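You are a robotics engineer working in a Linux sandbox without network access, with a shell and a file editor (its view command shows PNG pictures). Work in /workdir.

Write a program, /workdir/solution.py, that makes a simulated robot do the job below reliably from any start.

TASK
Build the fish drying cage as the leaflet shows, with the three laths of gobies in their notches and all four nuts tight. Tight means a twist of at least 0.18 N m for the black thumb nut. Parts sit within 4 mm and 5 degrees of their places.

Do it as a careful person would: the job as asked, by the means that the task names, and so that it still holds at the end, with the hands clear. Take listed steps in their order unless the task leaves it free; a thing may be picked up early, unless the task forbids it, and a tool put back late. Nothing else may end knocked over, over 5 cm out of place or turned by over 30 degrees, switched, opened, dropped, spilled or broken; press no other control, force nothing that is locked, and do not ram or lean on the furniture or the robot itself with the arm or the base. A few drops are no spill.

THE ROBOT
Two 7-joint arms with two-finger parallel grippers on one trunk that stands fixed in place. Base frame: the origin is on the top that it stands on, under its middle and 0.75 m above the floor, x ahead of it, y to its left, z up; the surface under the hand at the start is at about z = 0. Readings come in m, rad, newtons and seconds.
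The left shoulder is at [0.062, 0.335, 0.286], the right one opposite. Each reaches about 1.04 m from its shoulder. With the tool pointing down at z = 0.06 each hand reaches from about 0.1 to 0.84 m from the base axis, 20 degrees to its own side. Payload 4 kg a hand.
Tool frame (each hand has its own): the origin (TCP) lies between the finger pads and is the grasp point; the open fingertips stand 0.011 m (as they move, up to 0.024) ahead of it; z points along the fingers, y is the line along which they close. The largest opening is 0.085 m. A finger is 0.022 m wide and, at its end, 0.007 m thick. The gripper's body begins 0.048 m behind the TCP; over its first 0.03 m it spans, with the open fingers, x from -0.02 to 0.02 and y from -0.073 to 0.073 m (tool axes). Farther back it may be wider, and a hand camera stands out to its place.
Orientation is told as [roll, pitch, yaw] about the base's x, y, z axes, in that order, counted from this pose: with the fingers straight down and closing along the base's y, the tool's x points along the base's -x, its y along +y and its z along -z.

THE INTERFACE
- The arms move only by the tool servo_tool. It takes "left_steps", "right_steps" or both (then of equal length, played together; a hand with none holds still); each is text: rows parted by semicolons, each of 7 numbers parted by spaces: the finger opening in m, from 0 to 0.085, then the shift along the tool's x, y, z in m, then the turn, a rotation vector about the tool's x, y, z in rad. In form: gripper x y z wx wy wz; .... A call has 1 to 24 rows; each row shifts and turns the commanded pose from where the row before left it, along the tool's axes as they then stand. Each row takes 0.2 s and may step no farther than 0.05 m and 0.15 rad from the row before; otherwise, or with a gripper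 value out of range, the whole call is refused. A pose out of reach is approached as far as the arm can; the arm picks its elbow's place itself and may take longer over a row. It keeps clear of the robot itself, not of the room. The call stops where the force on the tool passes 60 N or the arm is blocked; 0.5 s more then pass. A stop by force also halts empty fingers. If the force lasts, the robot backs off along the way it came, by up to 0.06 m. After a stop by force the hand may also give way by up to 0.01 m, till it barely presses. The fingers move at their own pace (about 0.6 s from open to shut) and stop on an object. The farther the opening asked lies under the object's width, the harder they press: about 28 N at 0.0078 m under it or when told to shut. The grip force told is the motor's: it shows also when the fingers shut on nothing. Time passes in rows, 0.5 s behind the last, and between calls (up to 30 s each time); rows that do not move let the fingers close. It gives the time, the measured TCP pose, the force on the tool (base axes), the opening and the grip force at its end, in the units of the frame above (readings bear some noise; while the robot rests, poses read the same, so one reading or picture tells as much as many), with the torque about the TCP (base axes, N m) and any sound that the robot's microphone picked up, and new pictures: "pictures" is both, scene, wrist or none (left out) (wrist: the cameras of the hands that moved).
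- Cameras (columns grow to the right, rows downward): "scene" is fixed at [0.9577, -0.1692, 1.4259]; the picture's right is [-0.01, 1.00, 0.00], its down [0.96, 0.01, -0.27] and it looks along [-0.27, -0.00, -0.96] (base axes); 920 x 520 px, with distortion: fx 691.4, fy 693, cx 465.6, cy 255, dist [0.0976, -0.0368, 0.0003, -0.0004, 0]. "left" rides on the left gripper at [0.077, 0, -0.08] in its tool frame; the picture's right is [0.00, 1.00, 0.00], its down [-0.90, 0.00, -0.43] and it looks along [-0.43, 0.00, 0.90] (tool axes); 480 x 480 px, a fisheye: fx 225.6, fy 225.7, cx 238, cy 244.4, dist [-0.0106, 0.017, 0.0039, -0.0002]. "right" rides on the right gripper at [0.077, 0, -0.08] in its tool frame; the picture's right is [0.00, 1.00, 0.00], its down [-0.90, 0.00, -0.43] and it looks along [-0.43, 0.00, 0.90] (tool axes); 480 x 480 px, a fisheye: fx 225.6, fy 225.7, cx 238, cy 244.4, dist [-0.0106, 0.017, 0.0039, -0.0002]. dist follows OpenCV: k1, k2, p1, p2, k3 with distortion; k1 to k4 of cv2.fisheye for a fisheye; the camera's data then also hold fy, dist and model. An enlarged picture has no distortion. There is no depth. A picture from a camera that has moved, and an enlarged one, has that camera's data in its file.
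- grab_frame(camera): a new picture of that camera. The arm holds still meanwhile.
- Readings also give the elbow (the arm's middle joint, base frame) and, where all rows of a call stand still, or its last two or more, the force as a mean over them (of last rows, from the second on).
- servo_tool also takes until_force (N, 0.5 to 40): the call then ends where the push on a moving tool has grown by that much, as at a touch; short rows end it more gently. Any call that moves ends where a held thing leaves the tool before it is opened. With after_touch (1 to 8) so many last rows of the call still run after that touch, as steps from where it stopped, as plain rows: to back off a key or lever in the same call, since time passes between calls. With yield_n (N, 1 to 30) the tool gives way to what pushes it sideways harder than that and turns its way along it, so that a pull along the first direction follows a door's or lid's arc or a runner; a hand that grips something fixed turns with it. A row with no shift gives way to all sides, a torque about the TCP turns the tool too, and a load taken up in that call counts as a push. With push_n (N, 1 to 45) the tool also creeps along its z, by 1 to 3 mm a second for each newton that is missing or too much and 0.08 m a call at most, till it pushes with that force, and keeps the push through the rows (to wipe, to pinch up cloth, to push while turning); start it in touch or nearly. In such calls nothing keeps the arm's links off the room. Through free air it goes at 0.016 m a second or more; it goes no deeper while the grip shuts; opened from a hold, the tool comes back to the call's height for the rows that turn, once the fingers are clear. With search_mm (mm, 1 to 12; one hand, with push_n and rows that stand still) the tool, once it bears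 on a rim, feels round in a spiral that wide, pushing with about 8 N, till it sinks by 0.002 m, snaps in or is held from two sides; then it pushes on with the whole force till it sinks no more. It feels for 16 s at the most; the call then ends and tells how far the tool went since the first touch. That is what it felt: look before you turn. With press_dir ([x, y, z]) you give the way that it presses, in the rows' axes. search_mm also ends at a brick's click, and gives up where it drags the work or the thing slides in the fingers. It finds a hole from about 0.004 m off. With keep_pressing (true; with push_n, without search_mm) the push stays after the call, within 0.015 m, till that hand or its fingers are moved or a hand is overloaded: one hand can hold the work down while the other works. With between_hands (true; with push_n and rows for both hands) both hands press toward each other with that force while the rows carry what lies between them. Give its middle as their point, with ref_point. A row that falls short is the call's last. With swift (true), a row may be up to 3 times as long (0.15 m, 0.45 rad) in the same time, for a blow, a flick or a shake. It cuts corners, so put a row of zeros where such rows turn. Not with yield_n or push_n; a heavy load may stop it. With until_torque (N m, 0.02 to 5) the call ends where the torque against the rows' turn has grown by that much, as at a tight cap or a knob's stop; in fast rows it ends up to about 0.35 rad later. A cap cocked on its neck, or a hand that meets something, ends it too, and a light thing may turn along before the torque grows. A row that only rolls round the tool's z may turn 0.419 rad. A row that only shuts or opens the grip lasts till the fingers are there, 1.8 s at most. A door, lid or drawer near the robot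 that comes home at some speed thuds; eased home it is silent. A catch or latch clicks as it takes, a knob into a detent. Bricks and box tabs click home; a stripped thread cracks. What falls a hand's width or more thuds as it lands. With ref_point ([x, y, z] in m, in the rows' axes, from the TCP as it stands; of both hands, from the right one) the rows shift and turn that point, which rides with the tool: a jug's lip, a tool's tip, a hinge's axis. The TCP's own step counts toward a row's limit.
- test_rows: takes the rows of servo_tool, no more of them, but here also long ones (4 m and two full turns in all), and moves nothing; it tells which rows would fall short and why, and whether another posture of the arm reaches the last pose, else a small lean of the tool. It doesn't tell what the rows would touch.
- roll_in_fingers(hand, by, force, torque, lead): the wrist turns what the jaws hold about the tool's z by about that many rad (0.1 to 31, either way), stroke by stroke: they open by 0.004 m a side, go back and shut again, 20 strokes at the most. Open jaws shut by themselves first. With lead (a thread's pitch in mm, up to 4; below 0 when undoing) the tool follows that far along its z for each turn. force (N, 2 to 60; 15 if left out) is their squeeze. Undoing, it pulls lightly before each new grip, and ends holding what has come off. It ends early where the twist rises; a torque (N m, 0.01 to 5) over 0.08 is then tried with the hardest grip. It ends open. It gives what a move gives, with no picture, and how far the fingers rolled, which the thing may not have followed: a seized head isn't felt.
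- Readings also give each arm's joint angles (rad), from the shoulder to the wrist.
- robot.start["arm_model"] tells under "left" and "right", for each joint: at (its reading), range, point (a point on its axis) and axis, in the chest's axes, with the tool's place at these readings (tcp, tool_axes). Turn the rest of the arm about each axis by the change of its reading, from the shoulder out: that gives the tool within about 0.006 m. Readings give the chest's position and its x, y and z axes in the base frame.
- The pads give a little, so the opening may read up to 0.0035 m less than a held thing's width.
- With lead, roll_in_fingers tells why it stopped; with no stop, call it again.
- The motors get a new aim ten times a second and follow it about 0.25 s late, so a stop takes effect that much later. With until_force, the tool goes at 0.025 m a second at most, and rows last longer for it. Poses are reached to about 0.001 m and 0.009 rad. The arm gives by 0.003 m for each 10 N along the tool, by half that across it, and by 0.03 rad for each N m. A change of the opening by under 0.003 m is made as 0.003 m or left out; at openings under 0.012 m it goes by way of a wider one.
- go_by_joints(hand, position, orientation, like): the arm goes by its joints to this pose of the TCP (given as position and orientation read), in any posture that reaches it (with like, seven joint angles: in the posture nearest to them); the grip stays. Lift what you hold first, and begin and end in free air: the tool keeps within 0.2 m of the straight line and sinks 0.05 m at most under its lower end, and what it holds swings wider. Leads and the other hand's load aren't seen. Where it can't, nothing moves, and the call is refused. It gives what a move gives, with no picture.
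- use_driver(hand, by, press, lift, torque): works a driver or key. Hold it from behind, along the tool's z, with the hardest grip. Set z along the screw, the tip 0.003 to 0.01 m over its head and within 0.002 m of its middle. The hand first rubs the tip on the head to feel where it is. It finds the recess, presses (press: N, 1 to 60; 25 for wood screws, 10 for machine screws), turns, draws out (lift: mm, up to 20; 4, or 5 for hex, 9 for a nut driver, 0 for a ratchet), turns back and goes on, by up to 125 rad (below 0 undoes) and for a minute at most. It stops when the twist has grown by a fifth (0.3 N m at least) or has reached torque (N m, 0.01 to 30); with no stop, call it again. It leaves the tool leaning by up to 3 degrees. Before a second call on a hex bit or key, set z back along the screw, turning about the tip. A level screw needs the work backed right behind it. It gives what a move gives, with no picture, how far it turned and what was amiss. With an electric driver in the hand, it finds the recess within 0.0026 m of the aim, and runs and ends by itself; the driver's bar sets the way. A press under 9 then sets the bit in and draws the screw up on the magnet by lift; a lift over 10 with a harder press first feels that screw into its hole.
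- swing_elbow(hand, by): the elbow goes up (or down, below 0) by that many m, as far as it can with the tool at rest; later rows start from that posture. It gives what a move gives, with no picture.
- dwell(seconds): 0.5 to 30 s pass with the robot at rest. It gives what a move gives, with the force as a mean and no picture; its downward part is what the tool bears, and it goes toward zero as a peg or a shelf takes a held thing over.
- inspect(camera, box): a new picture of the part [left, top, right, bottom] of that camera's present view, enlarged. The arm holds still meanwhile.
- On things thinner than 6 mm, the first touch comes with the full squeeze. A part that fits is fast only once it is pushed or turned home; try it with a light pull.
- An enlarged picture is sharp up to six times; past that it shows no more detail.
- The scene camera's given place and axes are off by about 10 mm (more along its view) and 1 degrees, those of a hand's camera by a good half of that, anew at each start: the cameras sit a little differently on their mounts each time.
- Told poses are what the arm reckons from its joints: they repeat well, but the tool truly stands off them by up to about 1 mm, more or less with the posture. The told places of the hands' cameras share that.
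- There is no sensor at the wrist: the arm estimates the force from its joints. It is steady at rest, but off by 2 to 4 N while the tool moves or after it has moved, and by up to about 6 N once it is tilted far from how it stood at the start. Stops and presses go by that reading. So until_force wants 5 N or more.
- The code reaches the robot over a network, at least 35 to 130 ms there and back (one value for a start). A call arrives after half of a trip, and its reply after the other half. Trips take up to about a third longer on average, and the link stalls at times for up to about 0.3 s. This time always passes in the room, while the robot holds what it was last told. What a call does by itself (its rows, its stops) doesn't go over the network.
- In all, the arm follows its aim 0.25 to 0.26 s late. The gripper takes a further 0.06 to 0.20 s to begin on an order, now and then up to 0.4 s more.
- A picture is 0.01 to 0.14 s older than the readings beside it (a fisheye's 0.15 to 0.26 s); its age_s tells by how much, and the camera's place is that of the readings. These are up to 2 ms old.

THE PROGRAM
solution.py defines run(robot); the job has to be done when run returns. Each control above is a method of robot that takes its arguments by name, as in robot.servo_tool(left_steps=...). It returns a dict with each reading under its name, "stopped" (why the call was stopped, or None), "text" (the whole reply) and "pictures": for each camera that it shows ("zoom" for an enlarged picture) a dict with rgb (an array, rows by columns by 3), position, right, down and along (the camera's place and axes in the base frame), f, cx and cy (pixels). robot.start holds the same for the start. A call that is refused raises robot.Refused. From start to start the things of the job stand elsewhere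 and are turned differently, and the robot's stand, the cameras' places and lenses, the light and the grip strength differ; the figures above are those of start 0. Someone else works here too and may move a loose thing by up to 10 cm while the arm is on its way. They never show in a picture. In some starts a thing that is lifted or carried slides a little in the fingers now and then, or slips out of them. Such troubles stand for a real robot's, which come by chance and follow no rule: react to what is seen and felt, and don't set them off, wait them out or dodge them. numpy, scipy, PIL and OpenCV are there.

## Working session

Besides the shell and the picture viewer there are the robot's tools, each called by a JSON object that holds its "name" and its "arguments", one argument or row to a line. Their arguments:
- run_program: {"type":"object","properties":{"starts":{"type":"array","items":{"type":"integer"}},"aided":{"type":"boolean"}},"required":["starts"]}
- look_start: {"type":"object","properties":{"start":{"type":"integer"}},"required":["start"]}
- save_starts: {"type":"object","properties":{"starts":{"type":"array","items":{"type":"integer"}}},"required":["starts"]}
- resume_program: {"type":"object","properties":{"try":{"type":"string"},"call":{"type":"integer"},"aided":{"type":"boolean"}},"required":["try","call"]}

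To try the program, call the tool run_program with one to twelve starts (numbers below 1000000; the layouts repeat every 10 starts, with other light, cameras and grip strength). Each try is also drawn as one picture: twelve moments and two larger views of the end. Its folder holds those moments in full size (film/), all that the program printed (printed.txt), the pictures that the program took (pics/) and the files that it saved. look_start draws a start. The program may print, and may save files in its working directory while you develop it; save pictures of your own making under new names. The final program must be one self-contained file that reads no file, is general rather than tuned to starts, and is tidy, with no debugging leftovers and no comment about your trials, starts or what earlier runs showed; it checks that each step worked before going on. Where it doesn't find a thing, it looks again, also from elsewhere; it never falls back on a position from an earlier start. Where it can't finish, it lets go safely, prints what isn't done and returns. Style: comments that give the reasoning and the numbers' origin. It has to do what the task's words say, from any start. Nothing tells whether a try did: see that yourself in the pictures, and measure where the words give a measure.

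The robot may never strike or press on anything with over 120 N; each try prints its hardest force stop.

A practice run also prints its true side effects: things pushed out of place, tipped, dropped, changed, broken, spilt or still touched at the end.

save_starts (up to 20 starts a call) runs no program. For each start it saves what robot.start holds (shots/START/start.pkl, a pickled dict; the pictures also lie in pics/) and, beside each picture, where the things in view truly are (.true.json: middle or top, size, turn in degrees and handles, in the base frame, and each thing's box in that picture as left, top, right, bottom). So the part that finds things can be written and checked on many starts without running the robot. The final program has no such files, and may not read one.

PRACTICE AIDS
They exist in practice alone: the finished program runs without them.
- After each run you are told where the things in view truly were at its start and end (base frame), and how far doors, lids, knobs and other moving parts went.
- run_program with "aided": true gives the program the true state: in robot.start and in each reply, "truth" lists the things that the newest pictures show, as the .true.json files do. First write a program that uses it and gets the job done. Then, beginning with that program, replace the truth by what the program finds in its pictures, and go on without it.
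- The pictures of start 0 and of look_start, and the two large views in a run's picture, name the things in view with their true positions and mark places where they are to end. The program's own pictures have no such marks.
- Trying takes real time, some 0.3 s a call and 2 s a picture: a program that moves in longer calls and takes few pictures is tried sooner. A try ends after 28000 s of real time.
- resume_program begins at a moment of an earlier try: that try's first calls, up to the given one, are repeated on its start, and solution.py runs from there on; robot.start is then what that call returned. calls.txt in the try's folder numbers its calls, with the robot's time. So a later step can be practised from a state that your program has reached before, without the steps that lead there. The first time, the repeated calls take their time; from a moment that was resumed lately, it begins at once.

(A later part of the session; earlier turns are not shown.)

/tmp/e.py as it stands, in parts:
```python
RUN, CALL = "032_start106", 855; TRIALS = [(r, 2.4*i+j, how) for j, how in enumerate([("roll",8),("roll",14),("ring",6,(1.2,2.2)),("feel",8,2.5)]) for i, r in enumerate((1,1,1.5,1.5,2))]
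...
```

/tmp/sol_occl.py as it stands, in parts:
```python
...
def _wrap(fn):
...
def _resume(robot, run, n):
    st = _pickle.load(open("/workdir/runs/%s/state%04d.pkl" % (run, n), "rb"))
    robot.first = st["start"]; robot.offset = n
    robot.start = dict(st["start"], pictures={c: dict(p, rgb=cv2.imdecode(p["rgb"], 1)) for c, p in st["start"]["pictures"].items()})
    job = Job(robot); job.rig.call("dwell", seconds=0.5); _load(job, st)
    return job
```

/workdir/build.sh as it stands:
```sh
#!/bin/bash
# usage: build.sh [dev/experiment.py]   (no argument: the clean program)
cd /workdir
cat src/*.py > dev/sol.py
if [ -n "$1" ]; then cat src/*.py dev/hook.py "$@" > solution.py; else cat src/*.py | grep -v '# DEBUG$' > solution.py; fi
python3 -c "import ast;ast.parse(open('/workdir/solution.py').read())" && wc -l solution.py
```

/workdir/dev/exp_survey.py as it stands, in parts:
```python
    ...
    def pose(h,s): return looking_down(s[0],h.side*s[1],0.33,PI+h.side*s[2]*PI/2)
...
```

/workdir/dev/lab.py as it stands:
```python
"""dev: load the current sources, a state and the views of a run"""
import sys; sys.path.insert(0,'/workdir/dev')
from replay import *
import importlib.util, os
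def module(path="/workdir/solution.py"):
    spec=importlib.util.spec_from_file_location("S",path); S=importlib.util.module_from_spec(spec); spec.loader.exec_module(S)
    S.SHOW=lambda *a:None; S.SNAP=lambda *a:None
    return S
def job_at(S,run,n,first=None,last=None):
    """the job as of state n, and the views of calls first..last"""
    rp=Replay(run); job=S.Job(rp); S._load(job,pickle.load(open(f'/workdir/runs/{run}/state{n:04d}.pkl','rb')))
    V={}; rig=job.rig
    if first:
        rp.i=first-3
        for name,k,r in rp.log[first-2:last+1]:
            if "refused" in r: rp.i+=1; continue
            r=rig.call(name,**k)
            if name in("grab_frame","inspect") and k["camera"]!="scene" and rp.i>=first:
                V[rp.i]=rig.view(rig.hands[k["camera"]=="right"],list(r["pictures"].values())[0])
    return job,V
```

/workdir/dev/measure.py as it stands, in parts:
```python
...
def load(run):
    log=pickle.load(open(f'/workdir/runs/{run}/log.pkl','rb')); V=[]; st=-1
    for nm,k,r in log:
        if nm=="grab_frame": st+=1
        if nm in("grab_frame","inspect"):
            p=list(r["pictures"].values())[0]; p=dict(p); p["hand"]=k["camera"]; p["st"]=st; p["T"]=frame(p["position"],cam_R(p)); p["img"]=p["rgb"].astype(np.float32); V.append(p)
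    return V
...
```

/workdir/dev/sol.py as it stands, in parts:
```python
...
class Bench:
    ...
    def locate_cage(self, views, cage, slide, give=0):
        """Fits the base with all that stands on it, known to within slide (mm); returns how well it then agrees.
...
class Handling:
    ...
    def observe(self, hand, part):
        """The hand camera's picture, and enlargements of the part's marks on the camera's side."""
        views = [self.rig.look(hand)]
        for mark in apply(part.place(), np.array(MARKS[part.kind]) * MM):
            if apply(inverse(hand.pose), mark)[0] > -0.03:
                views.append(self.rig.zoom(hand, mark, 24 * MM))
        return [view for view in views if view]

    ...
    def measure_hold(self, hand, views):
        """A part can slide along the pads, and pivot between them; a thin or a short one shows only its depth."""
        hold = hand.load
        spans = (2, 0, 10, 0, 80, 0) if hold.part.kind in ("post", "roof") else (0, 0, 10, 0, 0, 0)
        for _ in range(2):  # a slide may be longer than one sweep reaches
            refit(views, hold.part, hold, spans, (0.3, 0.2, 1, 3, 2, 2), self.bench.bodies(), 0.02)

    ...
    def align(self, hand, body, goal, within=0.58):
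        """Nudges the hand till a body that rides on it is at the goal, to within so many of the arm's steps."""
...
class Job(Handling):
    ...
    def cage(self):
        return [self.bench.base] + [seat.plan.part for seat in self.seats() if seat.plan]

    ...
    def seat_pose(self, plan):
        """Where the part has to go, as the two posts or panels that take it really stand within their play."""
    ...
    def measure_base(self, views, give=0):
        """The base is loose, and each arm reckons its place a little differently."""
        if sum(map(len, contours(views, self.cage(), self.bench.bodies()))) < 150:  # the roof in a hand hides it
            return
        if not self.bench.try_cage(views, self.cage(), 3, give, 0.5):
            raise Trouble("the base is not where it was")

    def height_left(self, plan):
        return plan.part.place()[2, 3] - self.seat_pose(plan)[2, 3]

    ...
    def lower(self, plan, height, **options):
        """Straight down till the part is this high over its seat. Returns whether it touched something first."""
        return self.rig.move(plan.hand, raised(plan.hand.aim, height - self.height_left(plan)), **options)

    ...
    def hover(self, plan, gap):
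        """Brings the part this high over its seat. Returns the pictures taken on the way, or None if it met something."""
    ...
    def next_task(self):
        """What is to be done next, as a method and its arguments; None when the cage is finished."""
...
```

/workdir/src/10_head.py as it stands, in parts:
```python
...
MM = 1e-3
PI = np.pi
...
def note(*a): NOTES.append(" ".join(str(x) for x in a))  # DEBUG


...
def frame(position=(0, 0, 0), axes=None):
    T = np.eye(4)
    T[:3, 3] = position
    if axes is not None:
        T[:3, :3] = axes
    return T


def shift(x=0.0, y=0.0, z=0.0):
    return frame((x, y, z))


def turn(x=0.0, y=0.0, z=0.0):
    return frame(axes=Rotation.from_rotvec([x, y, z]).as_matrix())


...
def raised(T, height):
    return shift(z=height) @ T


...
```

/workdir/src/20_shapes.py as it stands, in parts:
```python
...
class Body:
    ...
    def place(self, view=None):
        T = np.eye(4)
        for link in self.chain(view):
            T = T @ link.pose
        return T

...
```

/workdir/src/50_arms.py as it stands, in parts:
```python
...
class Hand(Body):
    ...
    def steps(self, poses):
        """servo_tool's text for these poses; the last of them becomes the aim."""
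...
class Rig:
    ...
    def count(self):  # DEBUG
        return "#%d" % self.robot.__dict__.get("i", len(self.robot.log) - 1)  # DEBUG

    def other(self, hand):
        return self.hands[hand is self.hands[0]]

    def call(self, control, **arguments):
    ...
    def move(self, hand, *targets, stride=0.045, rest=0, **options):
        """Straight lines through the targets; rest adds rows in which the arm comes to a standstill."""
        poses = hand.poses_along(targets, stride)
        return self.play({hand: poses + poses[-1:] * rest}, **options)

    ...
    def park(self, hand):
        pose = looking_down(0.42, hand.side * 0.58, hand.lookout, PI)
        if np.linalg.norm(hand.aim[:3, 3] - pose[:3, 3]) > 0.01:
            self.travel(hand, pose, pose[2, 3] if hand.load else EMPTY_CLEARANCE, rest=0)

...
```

{"name": "run_program", "arguments": {
  "starts": [200,201,202,203,204,205,206,207,208,209,210,211],
  "aided": false
}}

```text
start 200: the program ran to its end; ended at 1896 s after 901 calls; force stops 0; side effects: none; picture: runs/034_start200/film.png
truly, at the start (base frame, m): grooved post middle [0.608, -0.28, 0.076], turned 90.0 degrees; grooved post middle [0.608, -0.21, 0.076], turned 180.0 degrees; grooved post middle [0.608, -0.14, 0.076], turned 90.0 degrees; grooved post middle [0.608, -0.07, 0.076], turned 180.0 degrees; long gauze panel middle [0.423, -0.465, 0.074], turned 90.0 degrees; long gauze panel middle [0.498, -0.465, 0.074], turned 90.0 degrees; short gauze panel middle [0.572, -0.445, 0.075], turned 90.0 degrees; short gauze panel middle [0.647, -0.445, 0.075], turned 90.0 degrees; lath of gobies middle [0.675, 0.11, 0.07], turned 180.0 degrees; lath of gobies middle [0.63, 0.11, 0.07], turned 180.0 degrees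; lath of gobies middle [0.585, 0.11, 0.07], turned 180.0 degrees; cage roof middle [0.46, 0.11, 0.025], turned 90.0 degrees; black thumb nut middle [0.67, -0.28, 0.016], turned 90.0 degrees; black thumb nut middle [0.67, -0.21, 0.016], turned 90.0 degrees; black thumb nut middle [0.67, -0.14, 0.016], turned 90.0 degrees; black thumb nut middle [0.67, -0.07, 0.016], turned 90.0 degrees
truly, at the end (base frame, m): grooved post middle [0.538, -0.276, 0.095], turned 91.0 degrees; grooved post middle [0.539, -0.076, 0.095], turned 179.0 degrees; grooved post middle [0.409, -0.275, 0.095], turned -1.0 degrees; grooved post middle [0.409, -0.076, 0.095], turned -91.0 degrees; long gauze panel middle [0.41, -0.175, 0.095], turned -90.0 degrees; long gauze panel middle [0.538, -0.176, 0.095], turned -90.0 degrees; short gauze panel middle [0.474, -0.076, 0.095], turned -180.0 degrees; short gauze panel middle [0.474, -0.276, 0.095], turned -180.0 degrees; lath of gobies middle [0.473, -0.176, 0.107], turned -90.0 degrees; lath of gobies middle [0.475, -0.23, 0.107], turned 90.0 degrees; lath of gobies middle [0.473, -0.121, 0.107], turned -91.0 degrees; cage roof middle [0.475, -0.175, 0.179], turned 90.0 degrees; black thumb nut middle [0.538, -0.275, 0.18], turned 60.0 degrees; black thumb nut middle [0.408, -0.275, 0.18], turned -64.0 degrees; black thumb nut middle [0.539, -0.075, 0.18], turned 82.0 degrees; black thumb nut middle [0.409, -0.075, 0.18], turned 53.0 degrees
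Setback: the lath slipped out of the left hand
The cage is built and all four nuts are tight.

start 201: the program ran to its end; ended at 2049 s after 970 calls; force stops 0; side effects: none; picture: runs/034_start201/film.png
truly, at the start (base frame, m): grooved post middle [0.608, -0.08, 0.076], turned 90.0 degrees; grooved post middle [0.608, -0.01, 0.076], turned 180.0 degrees; grooved post middle [0.608, 0.06, 0.076], turned 90.0 degrees; grooved post middle [0.608, 0.13, 0.076], turned 180.0 degrees; long gauze panel middle [0.424, -0.265, 0.074], turned 90.0 degrees; long gauze panel middle [0.499, -0.265, 0.074], turned 90.0 degrees; short gauze panel middle [0.572, -0.245, 0.075], turned 90.0 degrees; short gauze panel middle [0.647, -0.245, 0.075], turned 90.0 degrees; lath of gobies middle [0.675, 0.31, 0.07], turned 180.0 degrees; lath of gobies middle [0.63, 0.31, 0.07], turned 180.0 degrees; lath of gobies middle [0.585, 0.31, 0.07], turned 180.0 degrees; cage roof middle [0.46, 0.31, 0.025], turned 90.0 degrees; black thumb nut middle [0.67, -0.08, 0.016], turned 90.0 degrees; black thumb nut middle [0.67, -0.01, 0.016], turned 90.0 degrees; black thumb nut middle [0.67, 0.06, 0.016], turned 90.0 degrees; black thumb nut middle [0.67, 0.13, 0.016], turned 90.0 degrees
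truly, at the end (base frame, m): grooved post middle [0.525, -0.081, 0.095], turned 90.0 degrees; grooved post middle [0.395, -0.075, 0.095], turned -3.0 degrees; grooved post middle [0.534, 0.119, 0.095], turned 178.0 degrees; long gauze panel middle [0.529, 0.019, 0.095], turned 87.0 degrees; short gauze panel middle [0.469, 0.123, 0.095], turned -3.0 degrees; short gauze panel middle [0.459, -0.078, 0.095], turned -3.0 degrees; lath of gobies middle [0.463, 0.023, 0.107], turned -92.0 degrees; lath of gobies middle [0.46, -0.032, 0.107], turned -93.0 degrees; cage roof middle [0.465, 0.021, 0.179], turned 87.0 degrees; black thumb nut middle [0.396, -0.075, 0.18], turned 51.0 degrees; black thumb nut middle [0.526, -0.081, 0.18], turned 50.0 degrees; black thumb nut middle [0.534, 0.119, 0.18], turned 99.0 degrees; black thumb nut middle [0.405, 0.125, 0.18], turned 157.0 degrees; scrap tray middle [0.565, -0.645, 0.014], turned 90.0 degrees; fish drying cage leaflet middle [0.247, 0.331, 0.133], turned 93.0 degrees; hand seamer leaflet middle [0.291, -0.875, 0.133], turned 90.0 degrees
Setback: the roof is not where it was
Setback: the base is not where it was
The cage is built and all four nuts are tight.

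start 202: the program ran to its end; ended at 1896 s after 880 calls; force stops 0; side effects: none; picture: runs/034_start202/film.png
truly, at the start (base frame, m): grooved post middle [0.608, -0.08, 0.076], turned 90.0 degrees; grooved post middle [0.608, -0.01, 0.076], turned 180.0 degrees; grooved post middle [0.608, 0.06, 0.076], turned 90.0 degrees; grooved post middle [0.608, 0.13, 0.076], turned 180.0 degrees; long gauze panel middle [0.424, -0.265, 0.074], turned 90.0 degrees; long gauze panel middle [0.499, -0.265, 0.074], turned 90.0 degrees; short gauze panel middle [0.572, -0.245, 0.075], turned 90.0 degrees; short gauze panel middle [0.647, -0.245, 0.075], turned 90.0 degrees; lath of gobies middle [0.675, 0.31, 0.07], turned 180.0 degrees; lath of gobies middle [0.63, 0.31, 0.07], turned 180.0 degrees; lath of gobies middle [0.585, 0.31, 0.07], turned 180.0 degrees; cage roof middle [0.46, 0.31, 0.025], turned 90.0 degrees; black thumb nut middle [0.67, -0.08, 0.016], turned 90.0 degrees; black thumb nut middle [0.67, -0.01, 0.016], turned 90.0 degrees; black thumb nut middle [0.67, 0.06, 0.016], turned 90.0 degrees; black thumb nut middle [0.67, 0.13, 0.016], turned 90.0 degrees
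truly, at the end (base frame, m): grooved post middle [0.53, -0.058, 0.095], turned 95.0 degrees; grooved post middle [0.4, -0.065, 0.095], turned 5.0 degrees; grooved post middle [0.519, 0.142, 0.095], turned -177.0 degrees; long gauze panel middle [0.524, 0.042, 0.095], turned 93.0 degrees; short gauze panel middle [0.455, 0.138, 0.095], turned 3.0 degrees; short gauze panel middle [0.464, -0.061, 0.095], turned 3.0 degrees; lath of gobies middle [0.461, -0.016, 0.107], turned -87.0 degrees; lath of gobies middle [0.458, 0.04, 0.107], turned -87.0 degrees; cage roof middle [0.46, 0.039, 0.179], turned 93.0 degrees; black thumb nut middle [0.4, -0.064, 0.18], turned 84.0 degrees; black thumb nut middle [0.53, -0.058, 0.18], turned 59.0 degrees; black thumb nut middle [0.389, 0.135, 0.18], turned 62.0 degrees; black thumb nut middle [0.519, 0.142, 0.18], turned 9.0 degrees; scrap tray middle [0.565, -0.645, 0.014], turned 90.0 degrees; hand seamer leaflet middle [0.291, -0.875, 0.133], turned 90.0 degrees; fish drying cage leaflet middle [0.236, 0.261, 0.133], turned 85.0 degrees
Setback: the base is not where it was
The cage is built and all four nuts are tight.

start 203: the program ran to its end; ended at 1824 s after 833 calls; force stops 0; side effects: none; picture: runs/034_start203/film.png
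truly, at the start (base frame, m): grooved post middle [0.608, -0.28, 0.076], turned 90.0 degrees; grooved post middle [0.608, -0.21, 0.076], turned 180.0 degrees; grooved post middle [0.608, -0.14, 0.076], turned 90.0 degrees; grooved post middle [0.608, -0.07, 0.076], turned 180.0 degrees; long gauze panel middle [0.423, -0.465, 0.074], turned 90.0 degrees; long gauze panel middle [0.498, -0.465, 0.074], turned 90.0 degrees; short gauze panel middle [0.572, -0.445, 0.075], turned 90.0 degrees; short gauze panel middle [0.647, -0.445, 0.075], turned 90.0 degrees; lath of gobies middle [0.675, 0.11, 0.07], turned 180.0 degrees; lath of gobies middle [0.63, 0.11, 0.07], turned 180.0 degrees; lath of gobies middle [0.585, 0.11, 0.07], turned 180.0 degrees; cage roof middle [0.46, 0.11, 0.025], turned 90.0 degrees; black thumb nut middle [0.67, -0.28, 0.016], turned 90.0 degrees; black thumb nut middle [0.67, -0.21, 0.016], turned 90.0 degrees; black thumb nut middle [0.67, -0.14, 0.016], turned 90.0 degrees; black thumb nut middle [0.67, -0.07, 0.016], turned 90.0 degrees
truly, at the end (base frame, m): grooved post middle [0.54, -0.275, 0.095], turned 89.0 degrees; grooved post middle [0.539, -0.075, 0.095], turned -179.0 degrees; grooved post middle [0.409, -0.276, 0.095], turned 1.0 degrees; grooved post middle [0.408, -0.075, 0.095], turned -90.0 degrees; long gauze panel middle [0.409, -0.176, 0.095], turned -90.0 degrees; long gauze panel middle [0.54, -0.175, 0.095], turned -90.0 degrees; short gauze panel middle [0.474, -0.075, 0.095], turned -180.0 degrees; short gauze panel middle [0.474, -0.275, 0.095], turned -180.0 degrees; lath of gobies middle [0.475, -0.176, 0.107], turned -90.0 degrees; lath of gobies middle [0.474, -0.23, 0.107], turned 90.0 degrees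; lath of gobies middle [0.475, -0.121, 0.107], turned -89.0 degrees; cage roof middle [0.474, -0.175, 0.179], turned 90.0 degrees; black thumb nut middle [0.539, -0.275, 0.18], turned -88.0 degrees; black thumb nut middle [0.408, -0.076, 0.18], turned 115.0 degrees; black thumb nut middle [0.538, -0.075, 0.18], turned 109.0 degrees; black thumb nut middle [0.409, -0.276, 0.18], turned 8.0 degrees
The cage is built and all four nuts are tight.

start 204: the program ran to its end; ended at 1859 s after 873 calls; force stops 0; side effects: none; picture: runs/034_start204/film.png
truly, at the start (base frame, m): grooved post middle [0.608, -0.28, 0.076], turned 90.0 degrees; grooved post middle [0.608, -0.21, 0.076], turned 180.0 degrees; grooved post middle [0.608, -0.14, 0.076], turned 90.0 degrees; grooved post middle [0.608, -0.07, 0.076], turned 180.0 degrees; long gauze panel middle [0.423, -0.465, 0.074], turned 90.0 degrees; long gauze panel middle [0.498, -0.465, 0.074], turned 90.0 degrees; short gauze panel middle [0.572, -0.445, 0.075], turned 90.0 degrees; short gauze panel middle [0.647, -0.445, 0.075], turned 90.0 degrees; lath of gobies middle [0.675, 0.11, 0.07], turned 180.0 degrees; lath of gobies middle [0.63, 0.11, 0.07], turned 180.0 degrees; lath of gobies middle [0.585, 0.11, 0.07], turned 180.0 degrees; cage roof middle [0.46, 0.11, 0.025], turned 90.0 degrees; black thumb nut middle [0.67, -0.28, 0.016], turned 90.0 degrees; black thumb nut middle [0.67, -0.21, 0.016], turned 90.0 degrees; black thumb nut middle [0.67, -0.14, 0.016], turned 90.0 degrees; black thumb nut middle [0.67, -0.07, 0.016], turned 90.0 degrees
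truly, at the end (base frame, m): grooved post middle [0.538, -0.275, 0.095], turned 90.0 degrees; grooved post middle [0.54, -0.075, 0.095], turned 180.0 degrees; grooved post middle [0.408, -0.274, 0.095], turned 1.0 degrees; grooved post middle [0.409, -0.074, 0.095], turned -91.0 degrees; long gauze panel middle [0.408, -0.174, 0.095], turned -90.0 degrees; long gauze panel middle [0.539, -0.174, 0.095], turned -91.0 degrees; short gauze panel middle [0.475, -0.074, 0.095], turned 180.0 degrees; short gauze panel middle [0.474, -0.273, 0.095], turned 180.0 degrees; lath of gobies middle [0.474, -0.174, 0.107], turned -90.0 degrees; lath of gobies middle [0.473, -0.228, 0.107], turned 90.0 degrees; lath of gobies middle [0.475, -0.119, 0.107], turned -90.0 degrees; cage roof middle [0.474, -0.174, 0.179], turned 90.0 degrees; black thumb nut middle [0.408, -0.274, 0.18], turned 60.0 degrees; black thumb nut middle [0.41, -0.074, 0.18], turned -123.0 degrees; black thumb nut middle [0.538, -0.275, 0.18], turned 49.0 degrees; black thumb nut middle [0.54, -0.075, 0.18], turned 21.0 degrees
The cage is built and all four nuts are tight.

start 205: the program ran to its end; ended at 2057 s after 965 calls; force stops 0; side effects: none; picture: runs/034_start205/film.png
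truly, at the start (base frame, m): grooved post middle [0.608, -0.28, 0.076], turned 90.0 degrees; grooved post middle [0.608, -0.21, 0.076], turned 180.0 degrees; grooved post middle [0.608, -0.14, 0.076], turned 90.0 degrees; grooved post middle [0.608, -0.07, 0.076], turned 180.0 degrees; long gauze panel middle [0.424, -0.465, 0.074], turned 90.0 degrees; long gauze panel middle [0.499, -0.465, 0.074], turned 90.0 degrees; short gauze panel middle [0.572, -0.445, 0.075], turned 90.0 degrees; short gauze panel middle [0.647, -0.445, 0.075], turned 90.0 degrees; lath of gobies middle [0.675, 0.11, 0.07], turned 180.0 degrees; lath of gobies middle [0.63, 0.11, 0.07], turned 180.0 degrees; lath of gobies middle [0.585, 0.11, 0.07], turned 180.0 degrees; cage roof middle [0.46, 0.11, 0.025], turned 90.0 degrees; black thumb nut middle [0.67, -0.28, 0.016], turned 90.0 degrees; black thumb nut middle [0.67, -0.21, 0.016], turned 90.0 degrees; black thumb nut middle [0.67, -0.14, 0.016], turned 90.0 degrees; black thumb nut middle [0.67, -0.07, 0.016], turned 90.0 degrees
truly, at the end (base frame, m): grooved post middle [0.537, -0.274, 0.095], turned 91.0 degrees; grooved post middle [0.539, -0.074, 0.095], turned 180.0 degrees; grooved post middle [0.408, -0.274, 0.095], turned -1.0 degrees; grooved post middle [0.409, -0.074, 0.095], turned -90.0 degrees; long gauze panel middle [0.538, -0.174, 0.095], turned -91.0 degrees; short gauze panel middle [0.473, -0.075, 0.095], turned 180.0 degrees; short gauze panel middle [0.473, -0.274, 0.095], turned -180.0 degrees; lath of gobies middle [0.472, -0.229, 0.107], turned 90.0 degrees; cage roof middle [0.474, -0.174, 0.179], turned 90.0 degrees; black thumb nut middle [0.409, -0.074, 0.18], turned 107.0 degrees; black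 thumb nut middle [0.537, -0.274, 0.18], turned -168.0 degrees; black thumb nut middle [0.407, -0.274, 0.18], turned 53.0 degrees; black thumb nut middle [0.539, -0.074, 0.18], turned 56.0 degrees; scrap tray middle [0.565, -0.845, 0.014], turned 90.0 degrees
Setback: the nut is not where it was
The cage is built and all four nuts are tight.

start 206: the program ran to its end; ended at 1907 s after 898 calls; force stops 0; side effects: none; picture: runs/034_start206/film.png
truly, at the start (base frame, m): grooved post middle [0.608, -0.08, 0.076], turned 90.0 degrees; grooved post middle [0.608, -0.01, 0.076], turned 180.0 degrees; grooved post middle [0.608, 0.06, 0.076], turned 90.0 degrees; grooved post middle [0.608, 0.13, 0.076], turned 180.0 degrees; long gauze panel middle [0.424, -0.265, 0.074], turned 90.0 degrees; long gauze panel middle [0.499, -0.265, 0.074], turned 90.0 degrees; short gauze panel middle [0.572, -0.245, 0.075], turned 90.0 degrees; short gauze panel middle [0.647, -0.245, 0.075], turned 90.0 degrees; lath of gobies middle [0.675, 0.31, 0.07], turned 180.0 degrees; lath of gobies middle [0.63, 0.31, 0.07], turned 180.0 degrees; lath of gobies middle [0.585, 0.31, 0.07], turned 180.0 degrees; cage roof middle [0.46, 0.31, 0.025], turned 90.0 degrees; black thumb nut middle [0.67, -0.08, 0.016], turned 90.0 degrees; black thumb nut middle [0.67, -0.01, 0.016], turned 90.0 degrees; black thumb nut middle [0.67, 0.06, 0.016], turned 90.0 degrees; black thumb nut middle [0.67, 0.13, 0.016], turned 90.0 degrees
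truly, at the end (base frame, m): grooved post middle [0.536, -0.074, 0.095], turned 90.0 degrees; grooved post middle [0.407, -0.074, 0.095], turned 0.0 degrees; grooved post middle [0.538, 0.125, 0.095], turned -179.0 degrees; long gauze panel middle [0.407, 0.027, 0.095], turned 90.0 degrees; long gauze panel middle [0.537, 0.025, 0.095], turned 89.0 degrees; short gauze panel middle [0.472, 0.126, 0.095], turned 0.0 degrees; short gauze panel middle [0.471, -0.074, 0.095], turned 0.0 degrees; lath of gobies middle [0.472, 0.025, 0.107], turned -91.0 degrees; lath of gobies middle [0.473, 0.08, 0.107], turned -90.0 degrees; lath of gobies middle [0.472, -0.029, 0.107], turned -91.0 degrees; cage roof middle [0.472, 0.025, 0.179], turned 90.0 degrees; black thumb nut middle [0.406, -0.074, 0.18], turned 49.0 degrees; black thumb nut middle [0.536, -0.074, 0.18], turned -5.0 degrees; black thumb nut middle [0.537, 0.126, 0.18], turned 37.0 degrees; black thumb nut middle [0.407, 0.126, 0.18], turned 22.0 degrees; scrap tray middle [0.565, -0.645, 0.014], turned 90.0 degrees
The cage is built and all four nuts are tight.

start 207: the program ran to its end; ended at 1840 s after 855 calls; force stops 0; side effects: none; picture: runs/034_start207/film.png
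truly, at the start (base frame, m): grooved post middle [0.608, -0.08, 0.076], turned 90.0 degrees; grooved post middle [0.608, -0.01, 0.076], turned 180.0 degrees; grooved post middle [0.608, 0.06, 0.076], turned 90.0 degrees; grooved post middle [0.608, 0.13, 0.076], turned 180.0 degrees; long gauze panel middle [0.424, -0.265, 0.074], turned 90.0 degrees; long gauze panel middle [0.499, -0.265, 0.074], turned 90.0 degrees; short gauze panel middle [0.572, -0.245, 0.075], turned 90.0 degrees; short gauze panel middle [0.647, -0.245, 0.075], turned 90.0 degrees; lath of gobies middle [0.675, 0.31, 0.07], turned 180.0 degrees; lath of gobies middle [0.63, 0.31, 0.07], turned 180.0 degrees; lath of gobies middle [0.585, 0.31, 0.07], turned 180.0 degrees; cage roof middle [0.46, 0.31, 0.025], turned 90.0 degrees; black thumb nut middle [0.67, -0.08, 0.016], turned 90.0 degrees; black thumb nut middle [0.67, -0.01, 0.016], turned 90.0 degrees; black thumb nut middle [0.67, 0.06, 0.016], turned 90.0 degrees; black thumb nut middle [0.67, 0.13, 0.016], turned 90.0 degrees
truly, at the end (base frame, m): grooved post middle [0.537, -0.076, 0.095], turned 89.0 degrees; grooved post middle [0.407, -0.075, 0.095], turned -3.0 degrees; grooved post middle [0.539, 0.125, 0.095], turned 180.0 degrees; long gauze panel middle [0.539, 0.024, 0.095], turned 90.0 degrees; short gauze panel middle [0.473, 0.124, 0.095], turned 0.0 degrees; short gauze panel middle [0.472, -0.075, 0.095], turned 0.0 degrees; lath of gobies middle [0.475, 0.025, 0.107], turned -91.0 degrees; lath of gobies middle [0.474, -0.03, 0.107], turned -91.0 degrees; cage roof middle [0.474, 0.025, 0.179], turned 89.0 degrees; black thumb nut middle [0.407, -0.074, 0.18], turned 58.0 degrees; black thumb nut middle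 [0.537, -0.076, 0.18], turned -9.0 degrees; black thumb nut middle [0.538, 0.124, 0.18], turned 57.0 degrees; black thumb nut middle [0.408, 0.126, 0.18], turned 17.0 degrees; scrap tray middle [0.565, -0.645, 0.014], turned 90.0 degrees; fish drying cage leaflet middle [0.243, 0.337, 0.133], turned 85.0 degrees; hand seamer leaflet middle [0.291, -0.875, 0.133], turned 90.0 degrees
The cage is built and all four nuts are tight.

start 208: the program ran to its end; ended at 1876 s after 898 calls; force stops 0; side effects: none; picture: runs/034_start208/film.png
truly, at the start (base frame, m): grooved post middle [0.608, -0.28, 0.076], turned 90.0 degrees; grooved post middle [0.608, -0.21, 0.076], turned 180.0 degrees; grooved post middle [0.608, -0.14, 0.076], turned 90.0 degrees; grooved post middle [0.608, -0.07, 0.076], turned 180.0 degrees; long gauze panel middle [0.424, -0.465, 0.074], turned 90.0 degrees; long gauze panel middle [0.499, -0.465, 0.074], turned 90.0 degrees; short gauze panel middle [0.572, -0.445, 0.075], turned 90.0 degrees; short gauze panel middle [0.647, -0.445, 0.075], turned 90.0 degrees; lath of gobies middle [0.675, 0.11, 0.07], turned 180.0 degrees; lath of gobies middle [0.63, 0.11, 0.07], turned 180.0 degrees; lath of gobies middle [0.585, 0.11, 0.07], turned 180.0 degrees; cage roof middle [0.46, 0.11, 0.025], turned 90.0 degrees; black thumb nut middle [0.67, -0.28, 0.016], turned 90.0 degrees; black thumb nut middle [0.67, -0.21, 0.016], turned 90.0 degrees; black thumb nut middle [0.67, -0.14, 0.016], turned 90.0 degrees; black thumb nut middle [0.67, -0.07, 0.016], turned 90.0 degrees
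truly, at the end (base frame, m): grooved post middle [0.537, -0.275, 0.095], turned 88.0 degrees; grooved post middle [0.54, -0.076, 0.095], turned 178.0 degrees; grooved post middle [0.407, -0.273, 0.095], turned 0.0 degrees; grooved post middle [0.41, -0.074, 0.095], turned -91.0 degrees; long gauze panel middle [0.539, -0.176, 0.095], turned -91.0 degrees; long gauze panel middle [0.409, -0.173, 0.095], turned -91.0 degrees; short gauze panel middle [0.475, -0.075, 0.095], turned 180.0 degrees; short gauze panel middle [0.472, -0.274, 0.095], turned 179.0 degrees; lath of gobies middle [0.474, -0.175, 0.107], turned -91.0 degrees; lath of gobies middle [0.473, -0.228, 0.107], turned 89.0 degrees; lath of gobies middle [0.474, -0.12, 0.107], turned -91.0 degrees; cage roof middle [0.474, -0.174, 0.179], turned 89.0 degrees; black thumb nut middle [0.407, -0.273, 0.18], turned -140.0 degrees; black thumb nut middle [0.54, -0.076, 0.18], turned 89.0 degrees; black thumb nut middle [0.537, -0.276, 0.18], turned 53.0 degrees; black thumb nut middle [0.41, -0.073, 0.18], turned -117.0 degrees
The cage is built and all four nuts are tight.

start 209: the program ran to its end; ended at 1843 s after 858 calls; force stops 0; side effects: none; picture: runs/034_start209/film.png
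truly, at the start (base frame, m): grooved post middle [0.608, -0.28, 0.076], turned 90.0 degrees; grooved post middle [0.608, -0.21, 0.076], turned 180.0 degrees; grooved post middle [0.608, -0.14, 0.076], turned 90.0 degrees; grooved post middle [0.608, -0.07, 0.076], turned 180.0 degrees; long gauze panel middle [0.424, -0.465, 0.074], turned 90.0 degrees; long gauze panel middle [0.499, -0.465, 0.074], turned 90.0 degrees; short gauze panel middle [0.572, -0.445, 0.075], turned 90.0 degrees; short gauze panel middle [0.647, -0.445, 0.075], turned 90.0 degrees; lath of gobies middle [0.675, 0.11, 0.07], turned 180.0 degrees; lath of gobies middle [0.63, 0.11, 0.07], turned 180.0 degrees; lath of gobies middle [0.585, 0.11, 0.07], turned 180.0 degrees; cage roof middle [0.46, 0.11, 0.025], turned 90.0 degrees; black thumb nut middle [0.67, -0.28, 0.016], turned 90.0 degrees; black thumb nut middle [0.67, -0.21, 0.016], turned 90.0 degrees; black thumb nut middle [0.67, -0.14, 0.016], turned 90.0 degrees; black thumb nut middle [0.67, -0.07, 0.016], turned 90.0 degrees
truly, at the end (base frame, m): grooved post middle [0.533, -0.279, 0.095], turned 90.0 degrees; grooved post middle [0.536, -0.079, 0.095], turned 178.0 degrees; grooved post middle [0.404, -0.276, 0.095], turned -1.0 degrees; grooved post middle [0.406, -0.077, 0.095], turned -91.0 degrees; long gauze panel middle [0.405, -0.176, 0.095], turned -91.0 degrees; long gauze panel middle [0.535, -0.178, 0.095], turned -91.0 degrees; short gauze panel middle [0.469, -0.277, 0.095], turned 179.0 degrees; short gauze panel middle [0.471, -0.078, 0.095], turned 179.0 degrees; lath of gobies middle [0.47, -0.177, 0.107], turned -91.0 degrees; lath of gobies middle [0.47, -0.231, 0.107], turned 89.0 degrees;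 lath of gobies middle [0.47, -0.123, 0.107], turned -91.0 degrees; cage roof middle [0.471, -0.178, 0.179], turned 89.0 degrees; black thumb nut middle [0.403, -0.277, 0.18], turned 71.0 degrees; black thumb nut middle [0.406, -0.077, 0.18], turned 107.0 degrees; black thumb nut middle [0.533, -0.279, 0.18], turned 56.0 degrees; black thumb nut middle [0.536, -0.079, 0.18], turned 58.0 degrees
The cage is built and all four nuts are tight.

start 210: the program ran to its end; ended at 1960 s after 958 calls; force stops 0; side effects: none; picture: runs/034_start210/film.png
truly, at the start (base frame, m): grooved post middle [0.608, -0.28, 0.076], turned 90.0 degrees; grooved post middle [0.608, -0.21, 0.076], turned 180.0 degrees; grooved post middle [0.608, -0.14, 0.076], turned 90.0 degrees; grooved post middle [0.608, -0.07, 0.076], turned 180.0 degrees; long gauze panel middle [0.423, -0.465, 0.074], turned 90.0 degrees; long gauze panel middle [0.498, -0.465, 0.074], turned 90.0 degrees; short gauze panel middle [0.572, -0.445, 0.075], turned 90.0 degrees; short gauze panel middle [0.647, -0.445, 0.075], turned 90.0 degrees; lath of gobies middle [0.675, 0.11, 0.07], turned 180.0 degrees; lath of gobies middle [0.63, 0.11, 0.07], turned 180.0 degrees; lath of gobies middle [0.585, 0.11, 0.07], turned 180.0 degrees; cage roof middle [0.46, 0.11, 0.025], turned 90.0 degrees; black thumb nut middle [0.67, -0.28, 0.016], turned 90.0 degrees; black thumb nut middle [0.67, -0.21, 0.016], turned 90.0 degrees; black thumb nut middle [0.67, -0.14, 0.016], turned 90.0 degrees; black thumb nut middle [0.67, -0.07, 0.016], turned 90.0 degrees
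truly, at the end (base frame, m): grooved post middle [0.539, -0.276, 0.095], turned 92.0 degrees; grooved post middle [0.539, -0.076, 0.095], turned -178.0 degrees; grooved post middle [0.408, -0.275, 0.095], turned 0.0 degrees; grooved post middle [0.409, -0.076, 0.095], turned -90.0 degrees; long gauze panel middle [0.408, -0.175, 0.095], turned -90.0 degrees; long gauze panel middle [0.538, -0.176, 0.095], turned -90.0 degrees; short gauze panel middle [0.473, -0.275, 0.095], turned 179.0 degrees; short gauze panel middle [0.473, -0.076, 0.095], turned 180.0 degrees; lath of gobies middle [0.473, -0.176, 0.107], turned -90.0 degrees; lath of gobies middle [0.472, -0.122, 0.107], turned -90.0 degrees; lath of gobies middle [0.472, -0.23, 0.107], turned 90.0 degrees; cage roof middle [0.474, -0.175, 0.179], turned 90.0 degrees; black thumb nut middle [0.539, -0.075, 0.18], turned 58.0 degrees; black thumb nut middle [0.539, -0.275, 0.18], turned 63.0 degrees; black thumb nut middle [0.409, -0.075, 0.18], turned 106.0 degrees; black thumb nut middle [0.409, -0.275, 0.18], turned 9.0 degrees
Setback: the lath slipped out of the left hand
The cage is built and all four nuts are tight.

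start 211: the program ran to its end; ended at 1947 s after 932 calls; force stops 0; side effects: none; picture: runs/034_start211/film.png
truly, at the start (base frame, m): grooved post middle [0.608, -0.08, 0.076], turned 90.0 degrees; grooved post middle [0.608, -0.01, 0.076], turned 180.0 degrees; grooved post middle [0.608, 0.06, 0.076], turned 90.0 degrees; grooved post middle [0.608, 0.13, 0.076], turned 180.0 degrees; long gauze panel middle [0.424, -0.265, 0.074], turned 90.0 degrees; long gauze panel middle [0.499, -0.265, 0.074], turned 90.0 degrees; short gauze panel middle [0.572, -0.245, 0.075], turned 90.0 degrees; short gauze panel middle [0.647, -0.245, 0.075], turned 90.0 degrees; lath of gobies middle [0.675, 0.31, 0.07], turned 180.0 degrees; lath of gobies middle [0.63, 0.31, 0.07], turned 180.0 degrees; lath of gobies middle [0.585, 0.31, 0.07], turned 180.0 degrees; cage roof middle [0.46, 0.31, 0.025], turned 90.0 degrees; black thumb nut middle [0.67, -0.08, 0.016], turned 90.0 degrees; black thumb nut middle [0.67, -0.01, 0.016], turned 90.0 degrees; black thumb nut middle [0.67, 0.06, 0.016], turned 90.0 degrees; black thumb nut middle [0.67, 0.13, 0.016], turned 90.0 degrees
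truly, at the end (base frame, m): grooved post middle [0.535, -0.083, 0.095], turned 88.0 degrees; grooved post middle [0.405, -0.078, 0.095], turned -2.0 degrees; grooved post middle [0.544, 0.116, 0.095], turned 175.0 degrees; long gauze panel middle [0.539, 0.016, 0.095], turned 88.0 degrees; short gauze panel middle [0.478, 0.12, 0.095], turned -2.0 degrees; short gauze panel middle [0.47, -0.08, 0.095], turned -3.0 degrees; lath of gobies middle [0.473, 0.019, 0.107], turned -92.0 degrees; lath of gobies middle [0.472, -0.035, 0.107], turned -92.0 degrees; cage roof middle [0.474, 0.019, 0.179], turned 87.0 degrees; black thumb nut middle [0.406, -0.078, 0.18], turned 51.0 degrees; black thumb nut middle [0.536, -0.083, 0.18], turned 53.0 degrees; black thumb nut middle [0.544, 0.116, 0.18], turned 8.0 degrees; black thumb nut middle [0.414, 0.122, 0.18], turned -3.0 degrees; scrap tray middle [0.565, -0.645, 0.014], turned 90.0 degrees; fish drying cage leaflet middle [0.247, 0.331, 0.133], turned 93.0 degrees; hand seamer leaflet middle [0.291, -0.875, 0.133], turned 90.0 degrees
Setback: the base is not where it was
The cage is built and all four nuts are tight.
```

View /workdir/runs/034_start202/film.png

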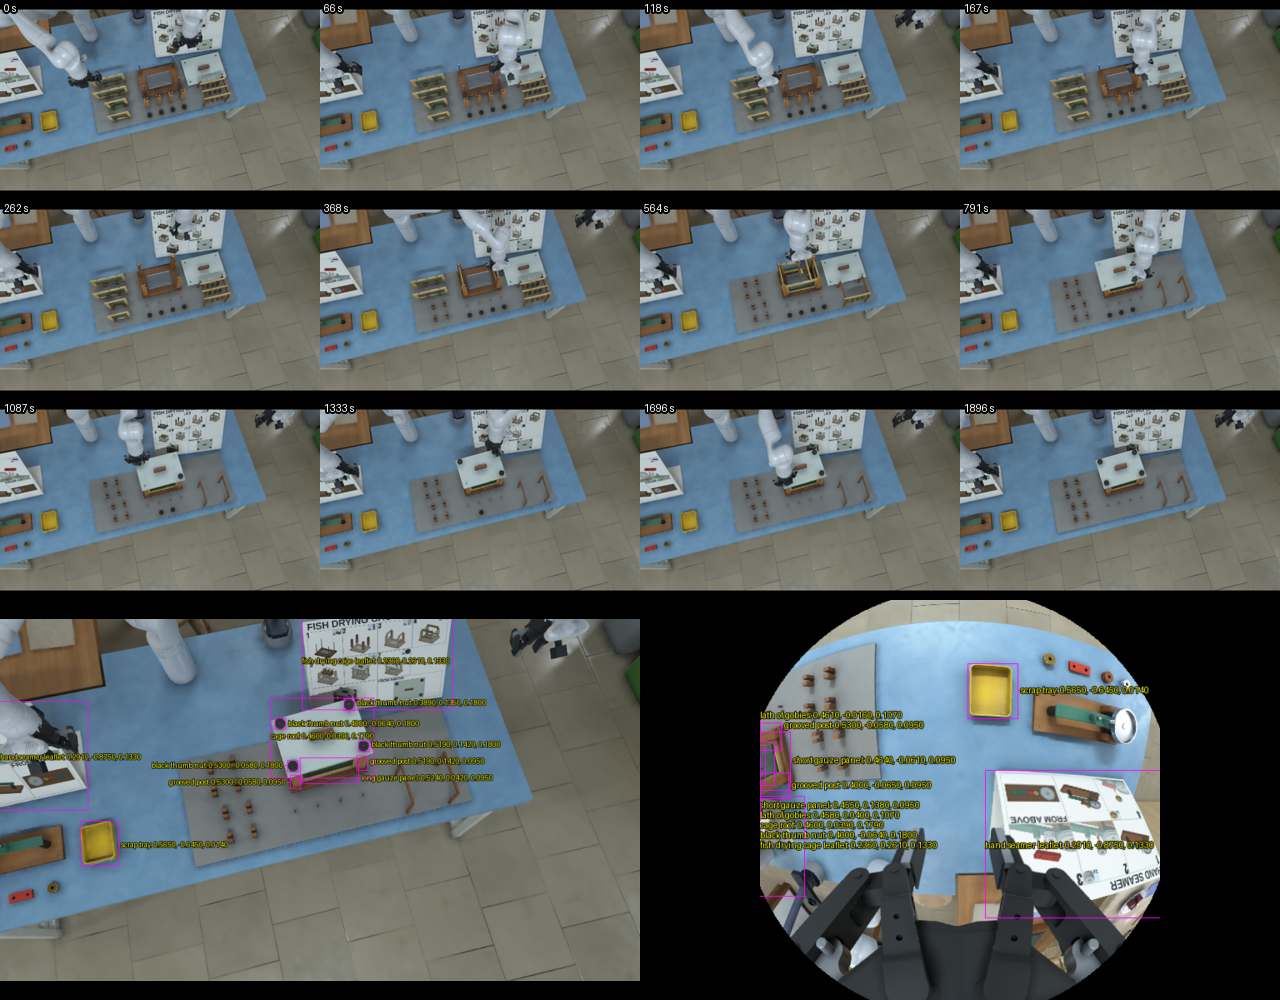

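```bash
cd /workdir && cp solution.py /workdir/dev/fallback_034.py && ls runs/034_start202 runs/034_start202/film; grep -n "search_mm" runs/034_start202/calls.txt | cut -c1-200; sed -n 1,3p runs/034_start202/calls.txt | cut -c1-300; for s in 200 201 202 203 204 205 206 207 208 209 210 211; do echo -n "$s: "; grep -c search_mm runs/034_start$s/calls.txt; done
```

```text
runs/034_start202:
calls.txt
film
film.png
pics
printed.txt
solution.py

runs/034_start202/film:
00_0s.png
01_66s.png
02_118s.png
03_167s.png
04_262s.png
05_368s.png
06_564s.png
07_791s.png
08_1087s.png
09_1333s.png
10_1696s.png
11_1896s.png
1 1.0 s servo_tool
2 9.2 s go_by_joints
3 17.2 s go_by_joints
200: 0
201: 0
202: 0
203: 0
204: 0
205: 0
206: 0
207: 0
208: 0
209: 0
210: 0
211: 0
```

```bash
cd /workdir && python3 - <<'E'
import re
for s in range(200,212):
    L=[l.split() for l in open(f'runs/034_start{s}/calls.txt')]
    out=[]; prev=0
    for i,l in enumerate(L):
        t=float(l[1]); 
        if l[3]=='servo_tool' and t-prev>6.5 and t>600: out.append(f"#{l[0]}:{t-prev:.0f}s")
        if l[3]=='roll_in_fingers' and L[i-1][3]!='roll_in_fingers': out.append(f"R{l[0]}")
        prev=t
    print(s,' '.join(out))
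E
cat dev/exp_nut2.py; cat dev/nuts.py | head -40
```

```text
200 #490:16s #506:23s #524:7s #561:7s #579:9s #588:9s #596:8s #604:8s #612:10s #621:8s #669:9s R697 R739 R777 R813 R835 R853 R871 R889
201 #490:7s #516:10s #524:8s #533:9s #542:9s #565:9s #574:8s #601:19s #617:19s #633:26s #643:9s #689:8s R717 #756:18s R759 #794:20s #801:7s R835 #847:7s R879 #891:7s R902 #912:7s R921 R939 #949:8s R958
202 #492:7s #510:7s #518:9s #526:9s #535:9s #544:9s #553:8s #597:8s #625:18s R628 R669 #713:15s R716 #747:31s #753:7s R789 #801:8s R812 R831 R849 #859:7s R868
203 #474:8s #497:7s #515:9s #524:9s #532:8s #540:8s #548:9s #557:8s #599:8s R625 R661 R706 R744 #759:7s R767 R785 R803 R821
204 #493:7s #509:8s #532:8s #552:7s #561:9s #569:7s #585:9s #594:7s #636:10s R662 R702 #715:7s R742 R785 R805 R825 R843 #853:7s R861
205 #486:8s #507:7s #525:9s #534:10s #542:7s #550:8s #558:10s #567:8s #615:9s R643 #658:7s #683:12s #699:16s #715:18s R794 R836 R878 R898 #908:7s R916 R934 R952
206 #484:7s #504:8s #524:7s #542:7s #550:10s #558:10s #567:9s #590:7s #599:8s #608:8s #658:10s R682 R725 R772 #784:7s R809 #821:7s R830 R849 R867 #877:7s R886
207 #496:7s #526:9s #534:10s #543:8s #552:9s #561:8s #609:8s R642 #654:7s R681 #695:7s R723 #735:7s R766 #778:7s R787 #797:7s R806 R824 R843
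208 #506:7s #527:7s #549:8s #558:9s #566:7s #582:8s #603:9s #612:8s #656:10s R686 R729 R772 #784:7s R810 R832 #842:7s R850 R868 R886
209 #505:7s #523:8s #532:9s #540:7s #548:8s #556:9s #565:8s #611:8s #637:18s R640 R685 R729 R772 R792 R810 R828 R846
210 #480:19s #524:7s #540:7s #559:7s #575:8s #593:7s #609:9s #618:7s #626:8s #634:8s #642:8s #663:7s #673:8s #719:10s R743 R782 R824 R870 R892 R910 R928 R946
211 #502:8s #528:9s #536:8s #557:9s #566:8s #591:8s #600:8s #609:9s #655:10s R682 R726 #741:7s R769 #781:7s #810:16s R813 #844:18s #851:7s R862 #874:7s R883 R901 R920
def _exp(robot):
    job = _resume(robot, RUN, CALL); rig, bench = job.rig, job.bench
    def put(plan):
        hand, part, seat = plan.hand, plan.part, plan.seat
        rig.park(rig.other(hand)); gap = seat.entry + 9 * MM
        views = job.hover(plan, gap)
        def sunk(): return (job.height_left(plan) - seat.entry) * 1e3
        for k, (r, a, how) in enumerate(TRIALS):
            bench.locate_cage(views, job.cage(), 8); job.measure_base(views); b0 = bench.base.pose
            job.align(hand, part, shift(r * np.cos(a) * MM, r * np.sin(a) * MM, gap) @ job.seat_pose(plan)); over = hand.aim
            t = job.lower(plan, seat.entry - 8 * MM, stride=0.002, rest=2, until_force=6)
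            out = [how, r, (part.place() - job.seat_pose(plan))[:2, 3] * 1e3, "%.1f" % sunk()]
            if sunk() > -5:
                t0 = robot.t; A = hand.aim
                if how[0] == "roll":
                    rig.call("servo_tool", **{hand.name + "_steps": hand.steps([A @ turn(z=z) for z in (0, 0, -0.3, -0.6, -0.3, 0, -0.3, -0.6, -0.3, 0, 0)])}, push_n=how[1])
                elif how[0] == "feel":
                    rig.call("servo_tool", **{hand.name + "_steps": hand.steps([A] * 2)}, push_n=how[1], search_mm=how[2])
                elif how[0] == "ring":
                    rig.call("servo_tool", **{hand.name + "_steps": hand.steps([A] + [shift(q * np.cos(z) * MM, q * np.sin(z) * MM) @ A for q in how[2] for z in np.arange(8) * PI / 4] + [A])}, push_n=how[1])
                hand.aim = hand.pose
                out += ["-> %.1f" % sunk(), (part.place() - job.seat_pose(plan))[:2, 3] * 1e3, hand.force, "%.1fs" % (robot.t - t0)]
            rig.move(hand, raised(hand.aim, 0.016), stride=0.004, until_force=25); rig.move(hand, over, rest=2)
            views = job.observe(hand, part); job.measure_hold(hand, views); bench.locate_cage(views, job.cage(), 8)
            print(*out, "base", (bench.base.pose - b0)[:2, 3] * 1e3)
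        raise SystemError("done")
    job.put = put
    t = job.next_task(); t[0](*t[1:])
run = _wrap(_exp)
# at each nut peck: believed offset from the seat, true offset from the rod (post middle), height
from lab import *
import re,glob
for f in sorted(glob.glob('/workdir/runs/'+sys.argv[1]+'*/notes.txt')):
    run=f.split('/')[-2]; log=load_log(run); kind=None
    ends=[x for r in log[-60:] for x in (r[2].get('truth') or []) if 'nut' in x['name'] and x['centre'][2]>0.17]
    for l in open(f):
        m=re.search(r'#(\d+) pick (.*?) (left|right)',l)
        if m:
            kind=m.group(2); hand=m.group(3)
            if kind=='nut': print('\n',run[9:],m.group(1),hand[0],end=': ')
        m=re.search(r'#(\d+) +peck (\w+) \[(.*?)\]',l)
        if m and kind=='nut':
            i=int(m.group(1)); b=np.array(re.findall(r'-?[\d.]+',m.group(3)),float); p=np.array(log[i][2][hand+'_position']); T=log[i+1][2].get('truth') or []
            n=[x for x in T if 'nut' in x['name'] and np.linalg.norm(np.array(x['centre'])-p)<0.04]
            posts=[x for j in range(i-8,i+3) for x in log[j][2].get('truth') or [] if 'post' in x['name'] and np.linalg.norm((np.array(x['centre'])-p)[:2])<0.02]
            if n and posts: d=(np.array(n[0]['centre'])-posts[-1]['centre'])*1e3; print('(%.1f %.1f z%.0f|%.0f)'%(d[0],d[1],n[0]['centre'][2]*1e3-194,b[2]),end=' ')
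            else: print('(? %.0f)'%b[2],end=' ')
```

```bash
cd /workdir && cat > dev/exp_nut3.py <<'E'
def _exp(robot):
    job = _resume(robot, RUN, CALL); rig, bench = job.rig, job.bench
    def put(plan):
        hand, part, seat = plan.hand, plan.part, plan.seat
        rig.park(rig.other(hand)); gap = seat.entry + 9 * MM
        views = job.hover(plan, gap)
        def sunk(): return (job.height_left(plan) - seat.entry) * 1e3
        def rows(poses, **o):
            r = rig.call("servo_tool", **{hand.name + "_steps": hand.steps(poses)}, **o)
            if o or r["stopped"]: hand.aim = hand.pose
        for k, (r, a, how) in enumerate(TRIALS):
            bench.locate_cage(views, job.cage(), 8); job.measure_base(views); b0 = bench.base.pose
            job.align(hand, part, shift(r * np.cos(a) * MM, r * np.sin(a) * MM, gap) @ job.seat_pose(plan)); over = hand.aim
            t = job.lower(plan, seat.entry - 8 * MM, stride=0.002, rest=2, until_force=6)
            out = [rig.count(), how, (part.place() - job.seat_pose(plan))[:2, 3] * 1e3, "%.1f" % sunk(), hand.force]
            if sunk() > -5:
                t0 = robot.t; A = hand.aim
                if how[0] == "roll":
                    rows([A @ turn(z=z) for z in (0, 0, -0.3, -0.6, -0.3, 0, -0.3, -0.6, -0.3, 0, 0)], push_n=how[1])
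                elif how[0] == "feel":
                    rows([A] * 2, push_n=how[1], search_mm=how[2])
                elif how[0] == "yield":
                    rows([A] * 10, push_n=how[1], yield_n=how[2])
                elif how[0] == "ring":
                    for q in how[2]:
                        rows([shift(q * np.cos(z) * MM, q * np.sin(z) * MM) @ frame(np.r_[A[:2, 3], hand.aim[2, 3]], A[:3, :3]) for z in np.arange(9) * PI / 4] + [frame(np.r_[A[:2, 3], hand.aim[2, 3]], A[:3, :3])] * 2, push_n=how[1])
                        out += ["%.1f" % sunk()]
                        if sunk() < -5: break
                elif how[0] == "star":
                    for q in how[2]:
                        C = frame(np.r_[A[:2, 3], hand.aim[2, 3]], A[:3, :3])
                        rows([C] + [shift(q * np.cos(z) * MM, q * np.sin(z) * MM) @ C for z in np.arange(9) * PI / 4] + [C])
                        out += ["%.1f" % sunk()]
                        job.lower(plan, seat.entry - 8 * MM, stride=0.002, rest=2, until_force=6)
                        out += ["(%.1f)" % sunk()]
                        if sunk() < -5: break
                        hand.aim = raised(hand.aim, 0)
                out += ["-> %.1f" % sunk(), (part.place() - job.seat_pose(plan))[:2, 3] * 1e3, hand.force, "%.1fs" % (robot.t - t0)]
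            rig.move(hand, raised(hand.aim, 0.016), stride=0.004, until_force=25); rig.move(hand, over, rest=2)
            views = job.observe(hand, part); job.measure_hold(hand, views); bench.locate_cage(views, job.cage(), 8)
            note("TRIAL", *out, "base", (bench.base.pose - b0)[:2, 3] * 1e3, "hold", hand.load.pose[2, 3] * 1e3 // 0.1 / 10)
        raise SystemError("done")
    job.put = put
    t = job.next_task(); t[0](*t[1:])
run = _wrap(_exp)
E
(echo 'RUN, CALL = "020_start49", 614; TRIALS = [(r, 2.4*i+j, how) for i, r in enumerate((1,1,0.8,1.4,1,1.4,2)) for j, how in enumerate([("roll",8),("ring",6,(1.2,2.2)),("yield",10,2),("feel",8,2),("star",0,(1.4,2.4))])]'; cat dev/exp_nut3.py) > /tmp/e.py; ./build.sh /tmp/e.py; ls runs/020_start49/state0614.pkl
```

```text
2562 solution.py
runs/020_start49/state0614.pkl
```

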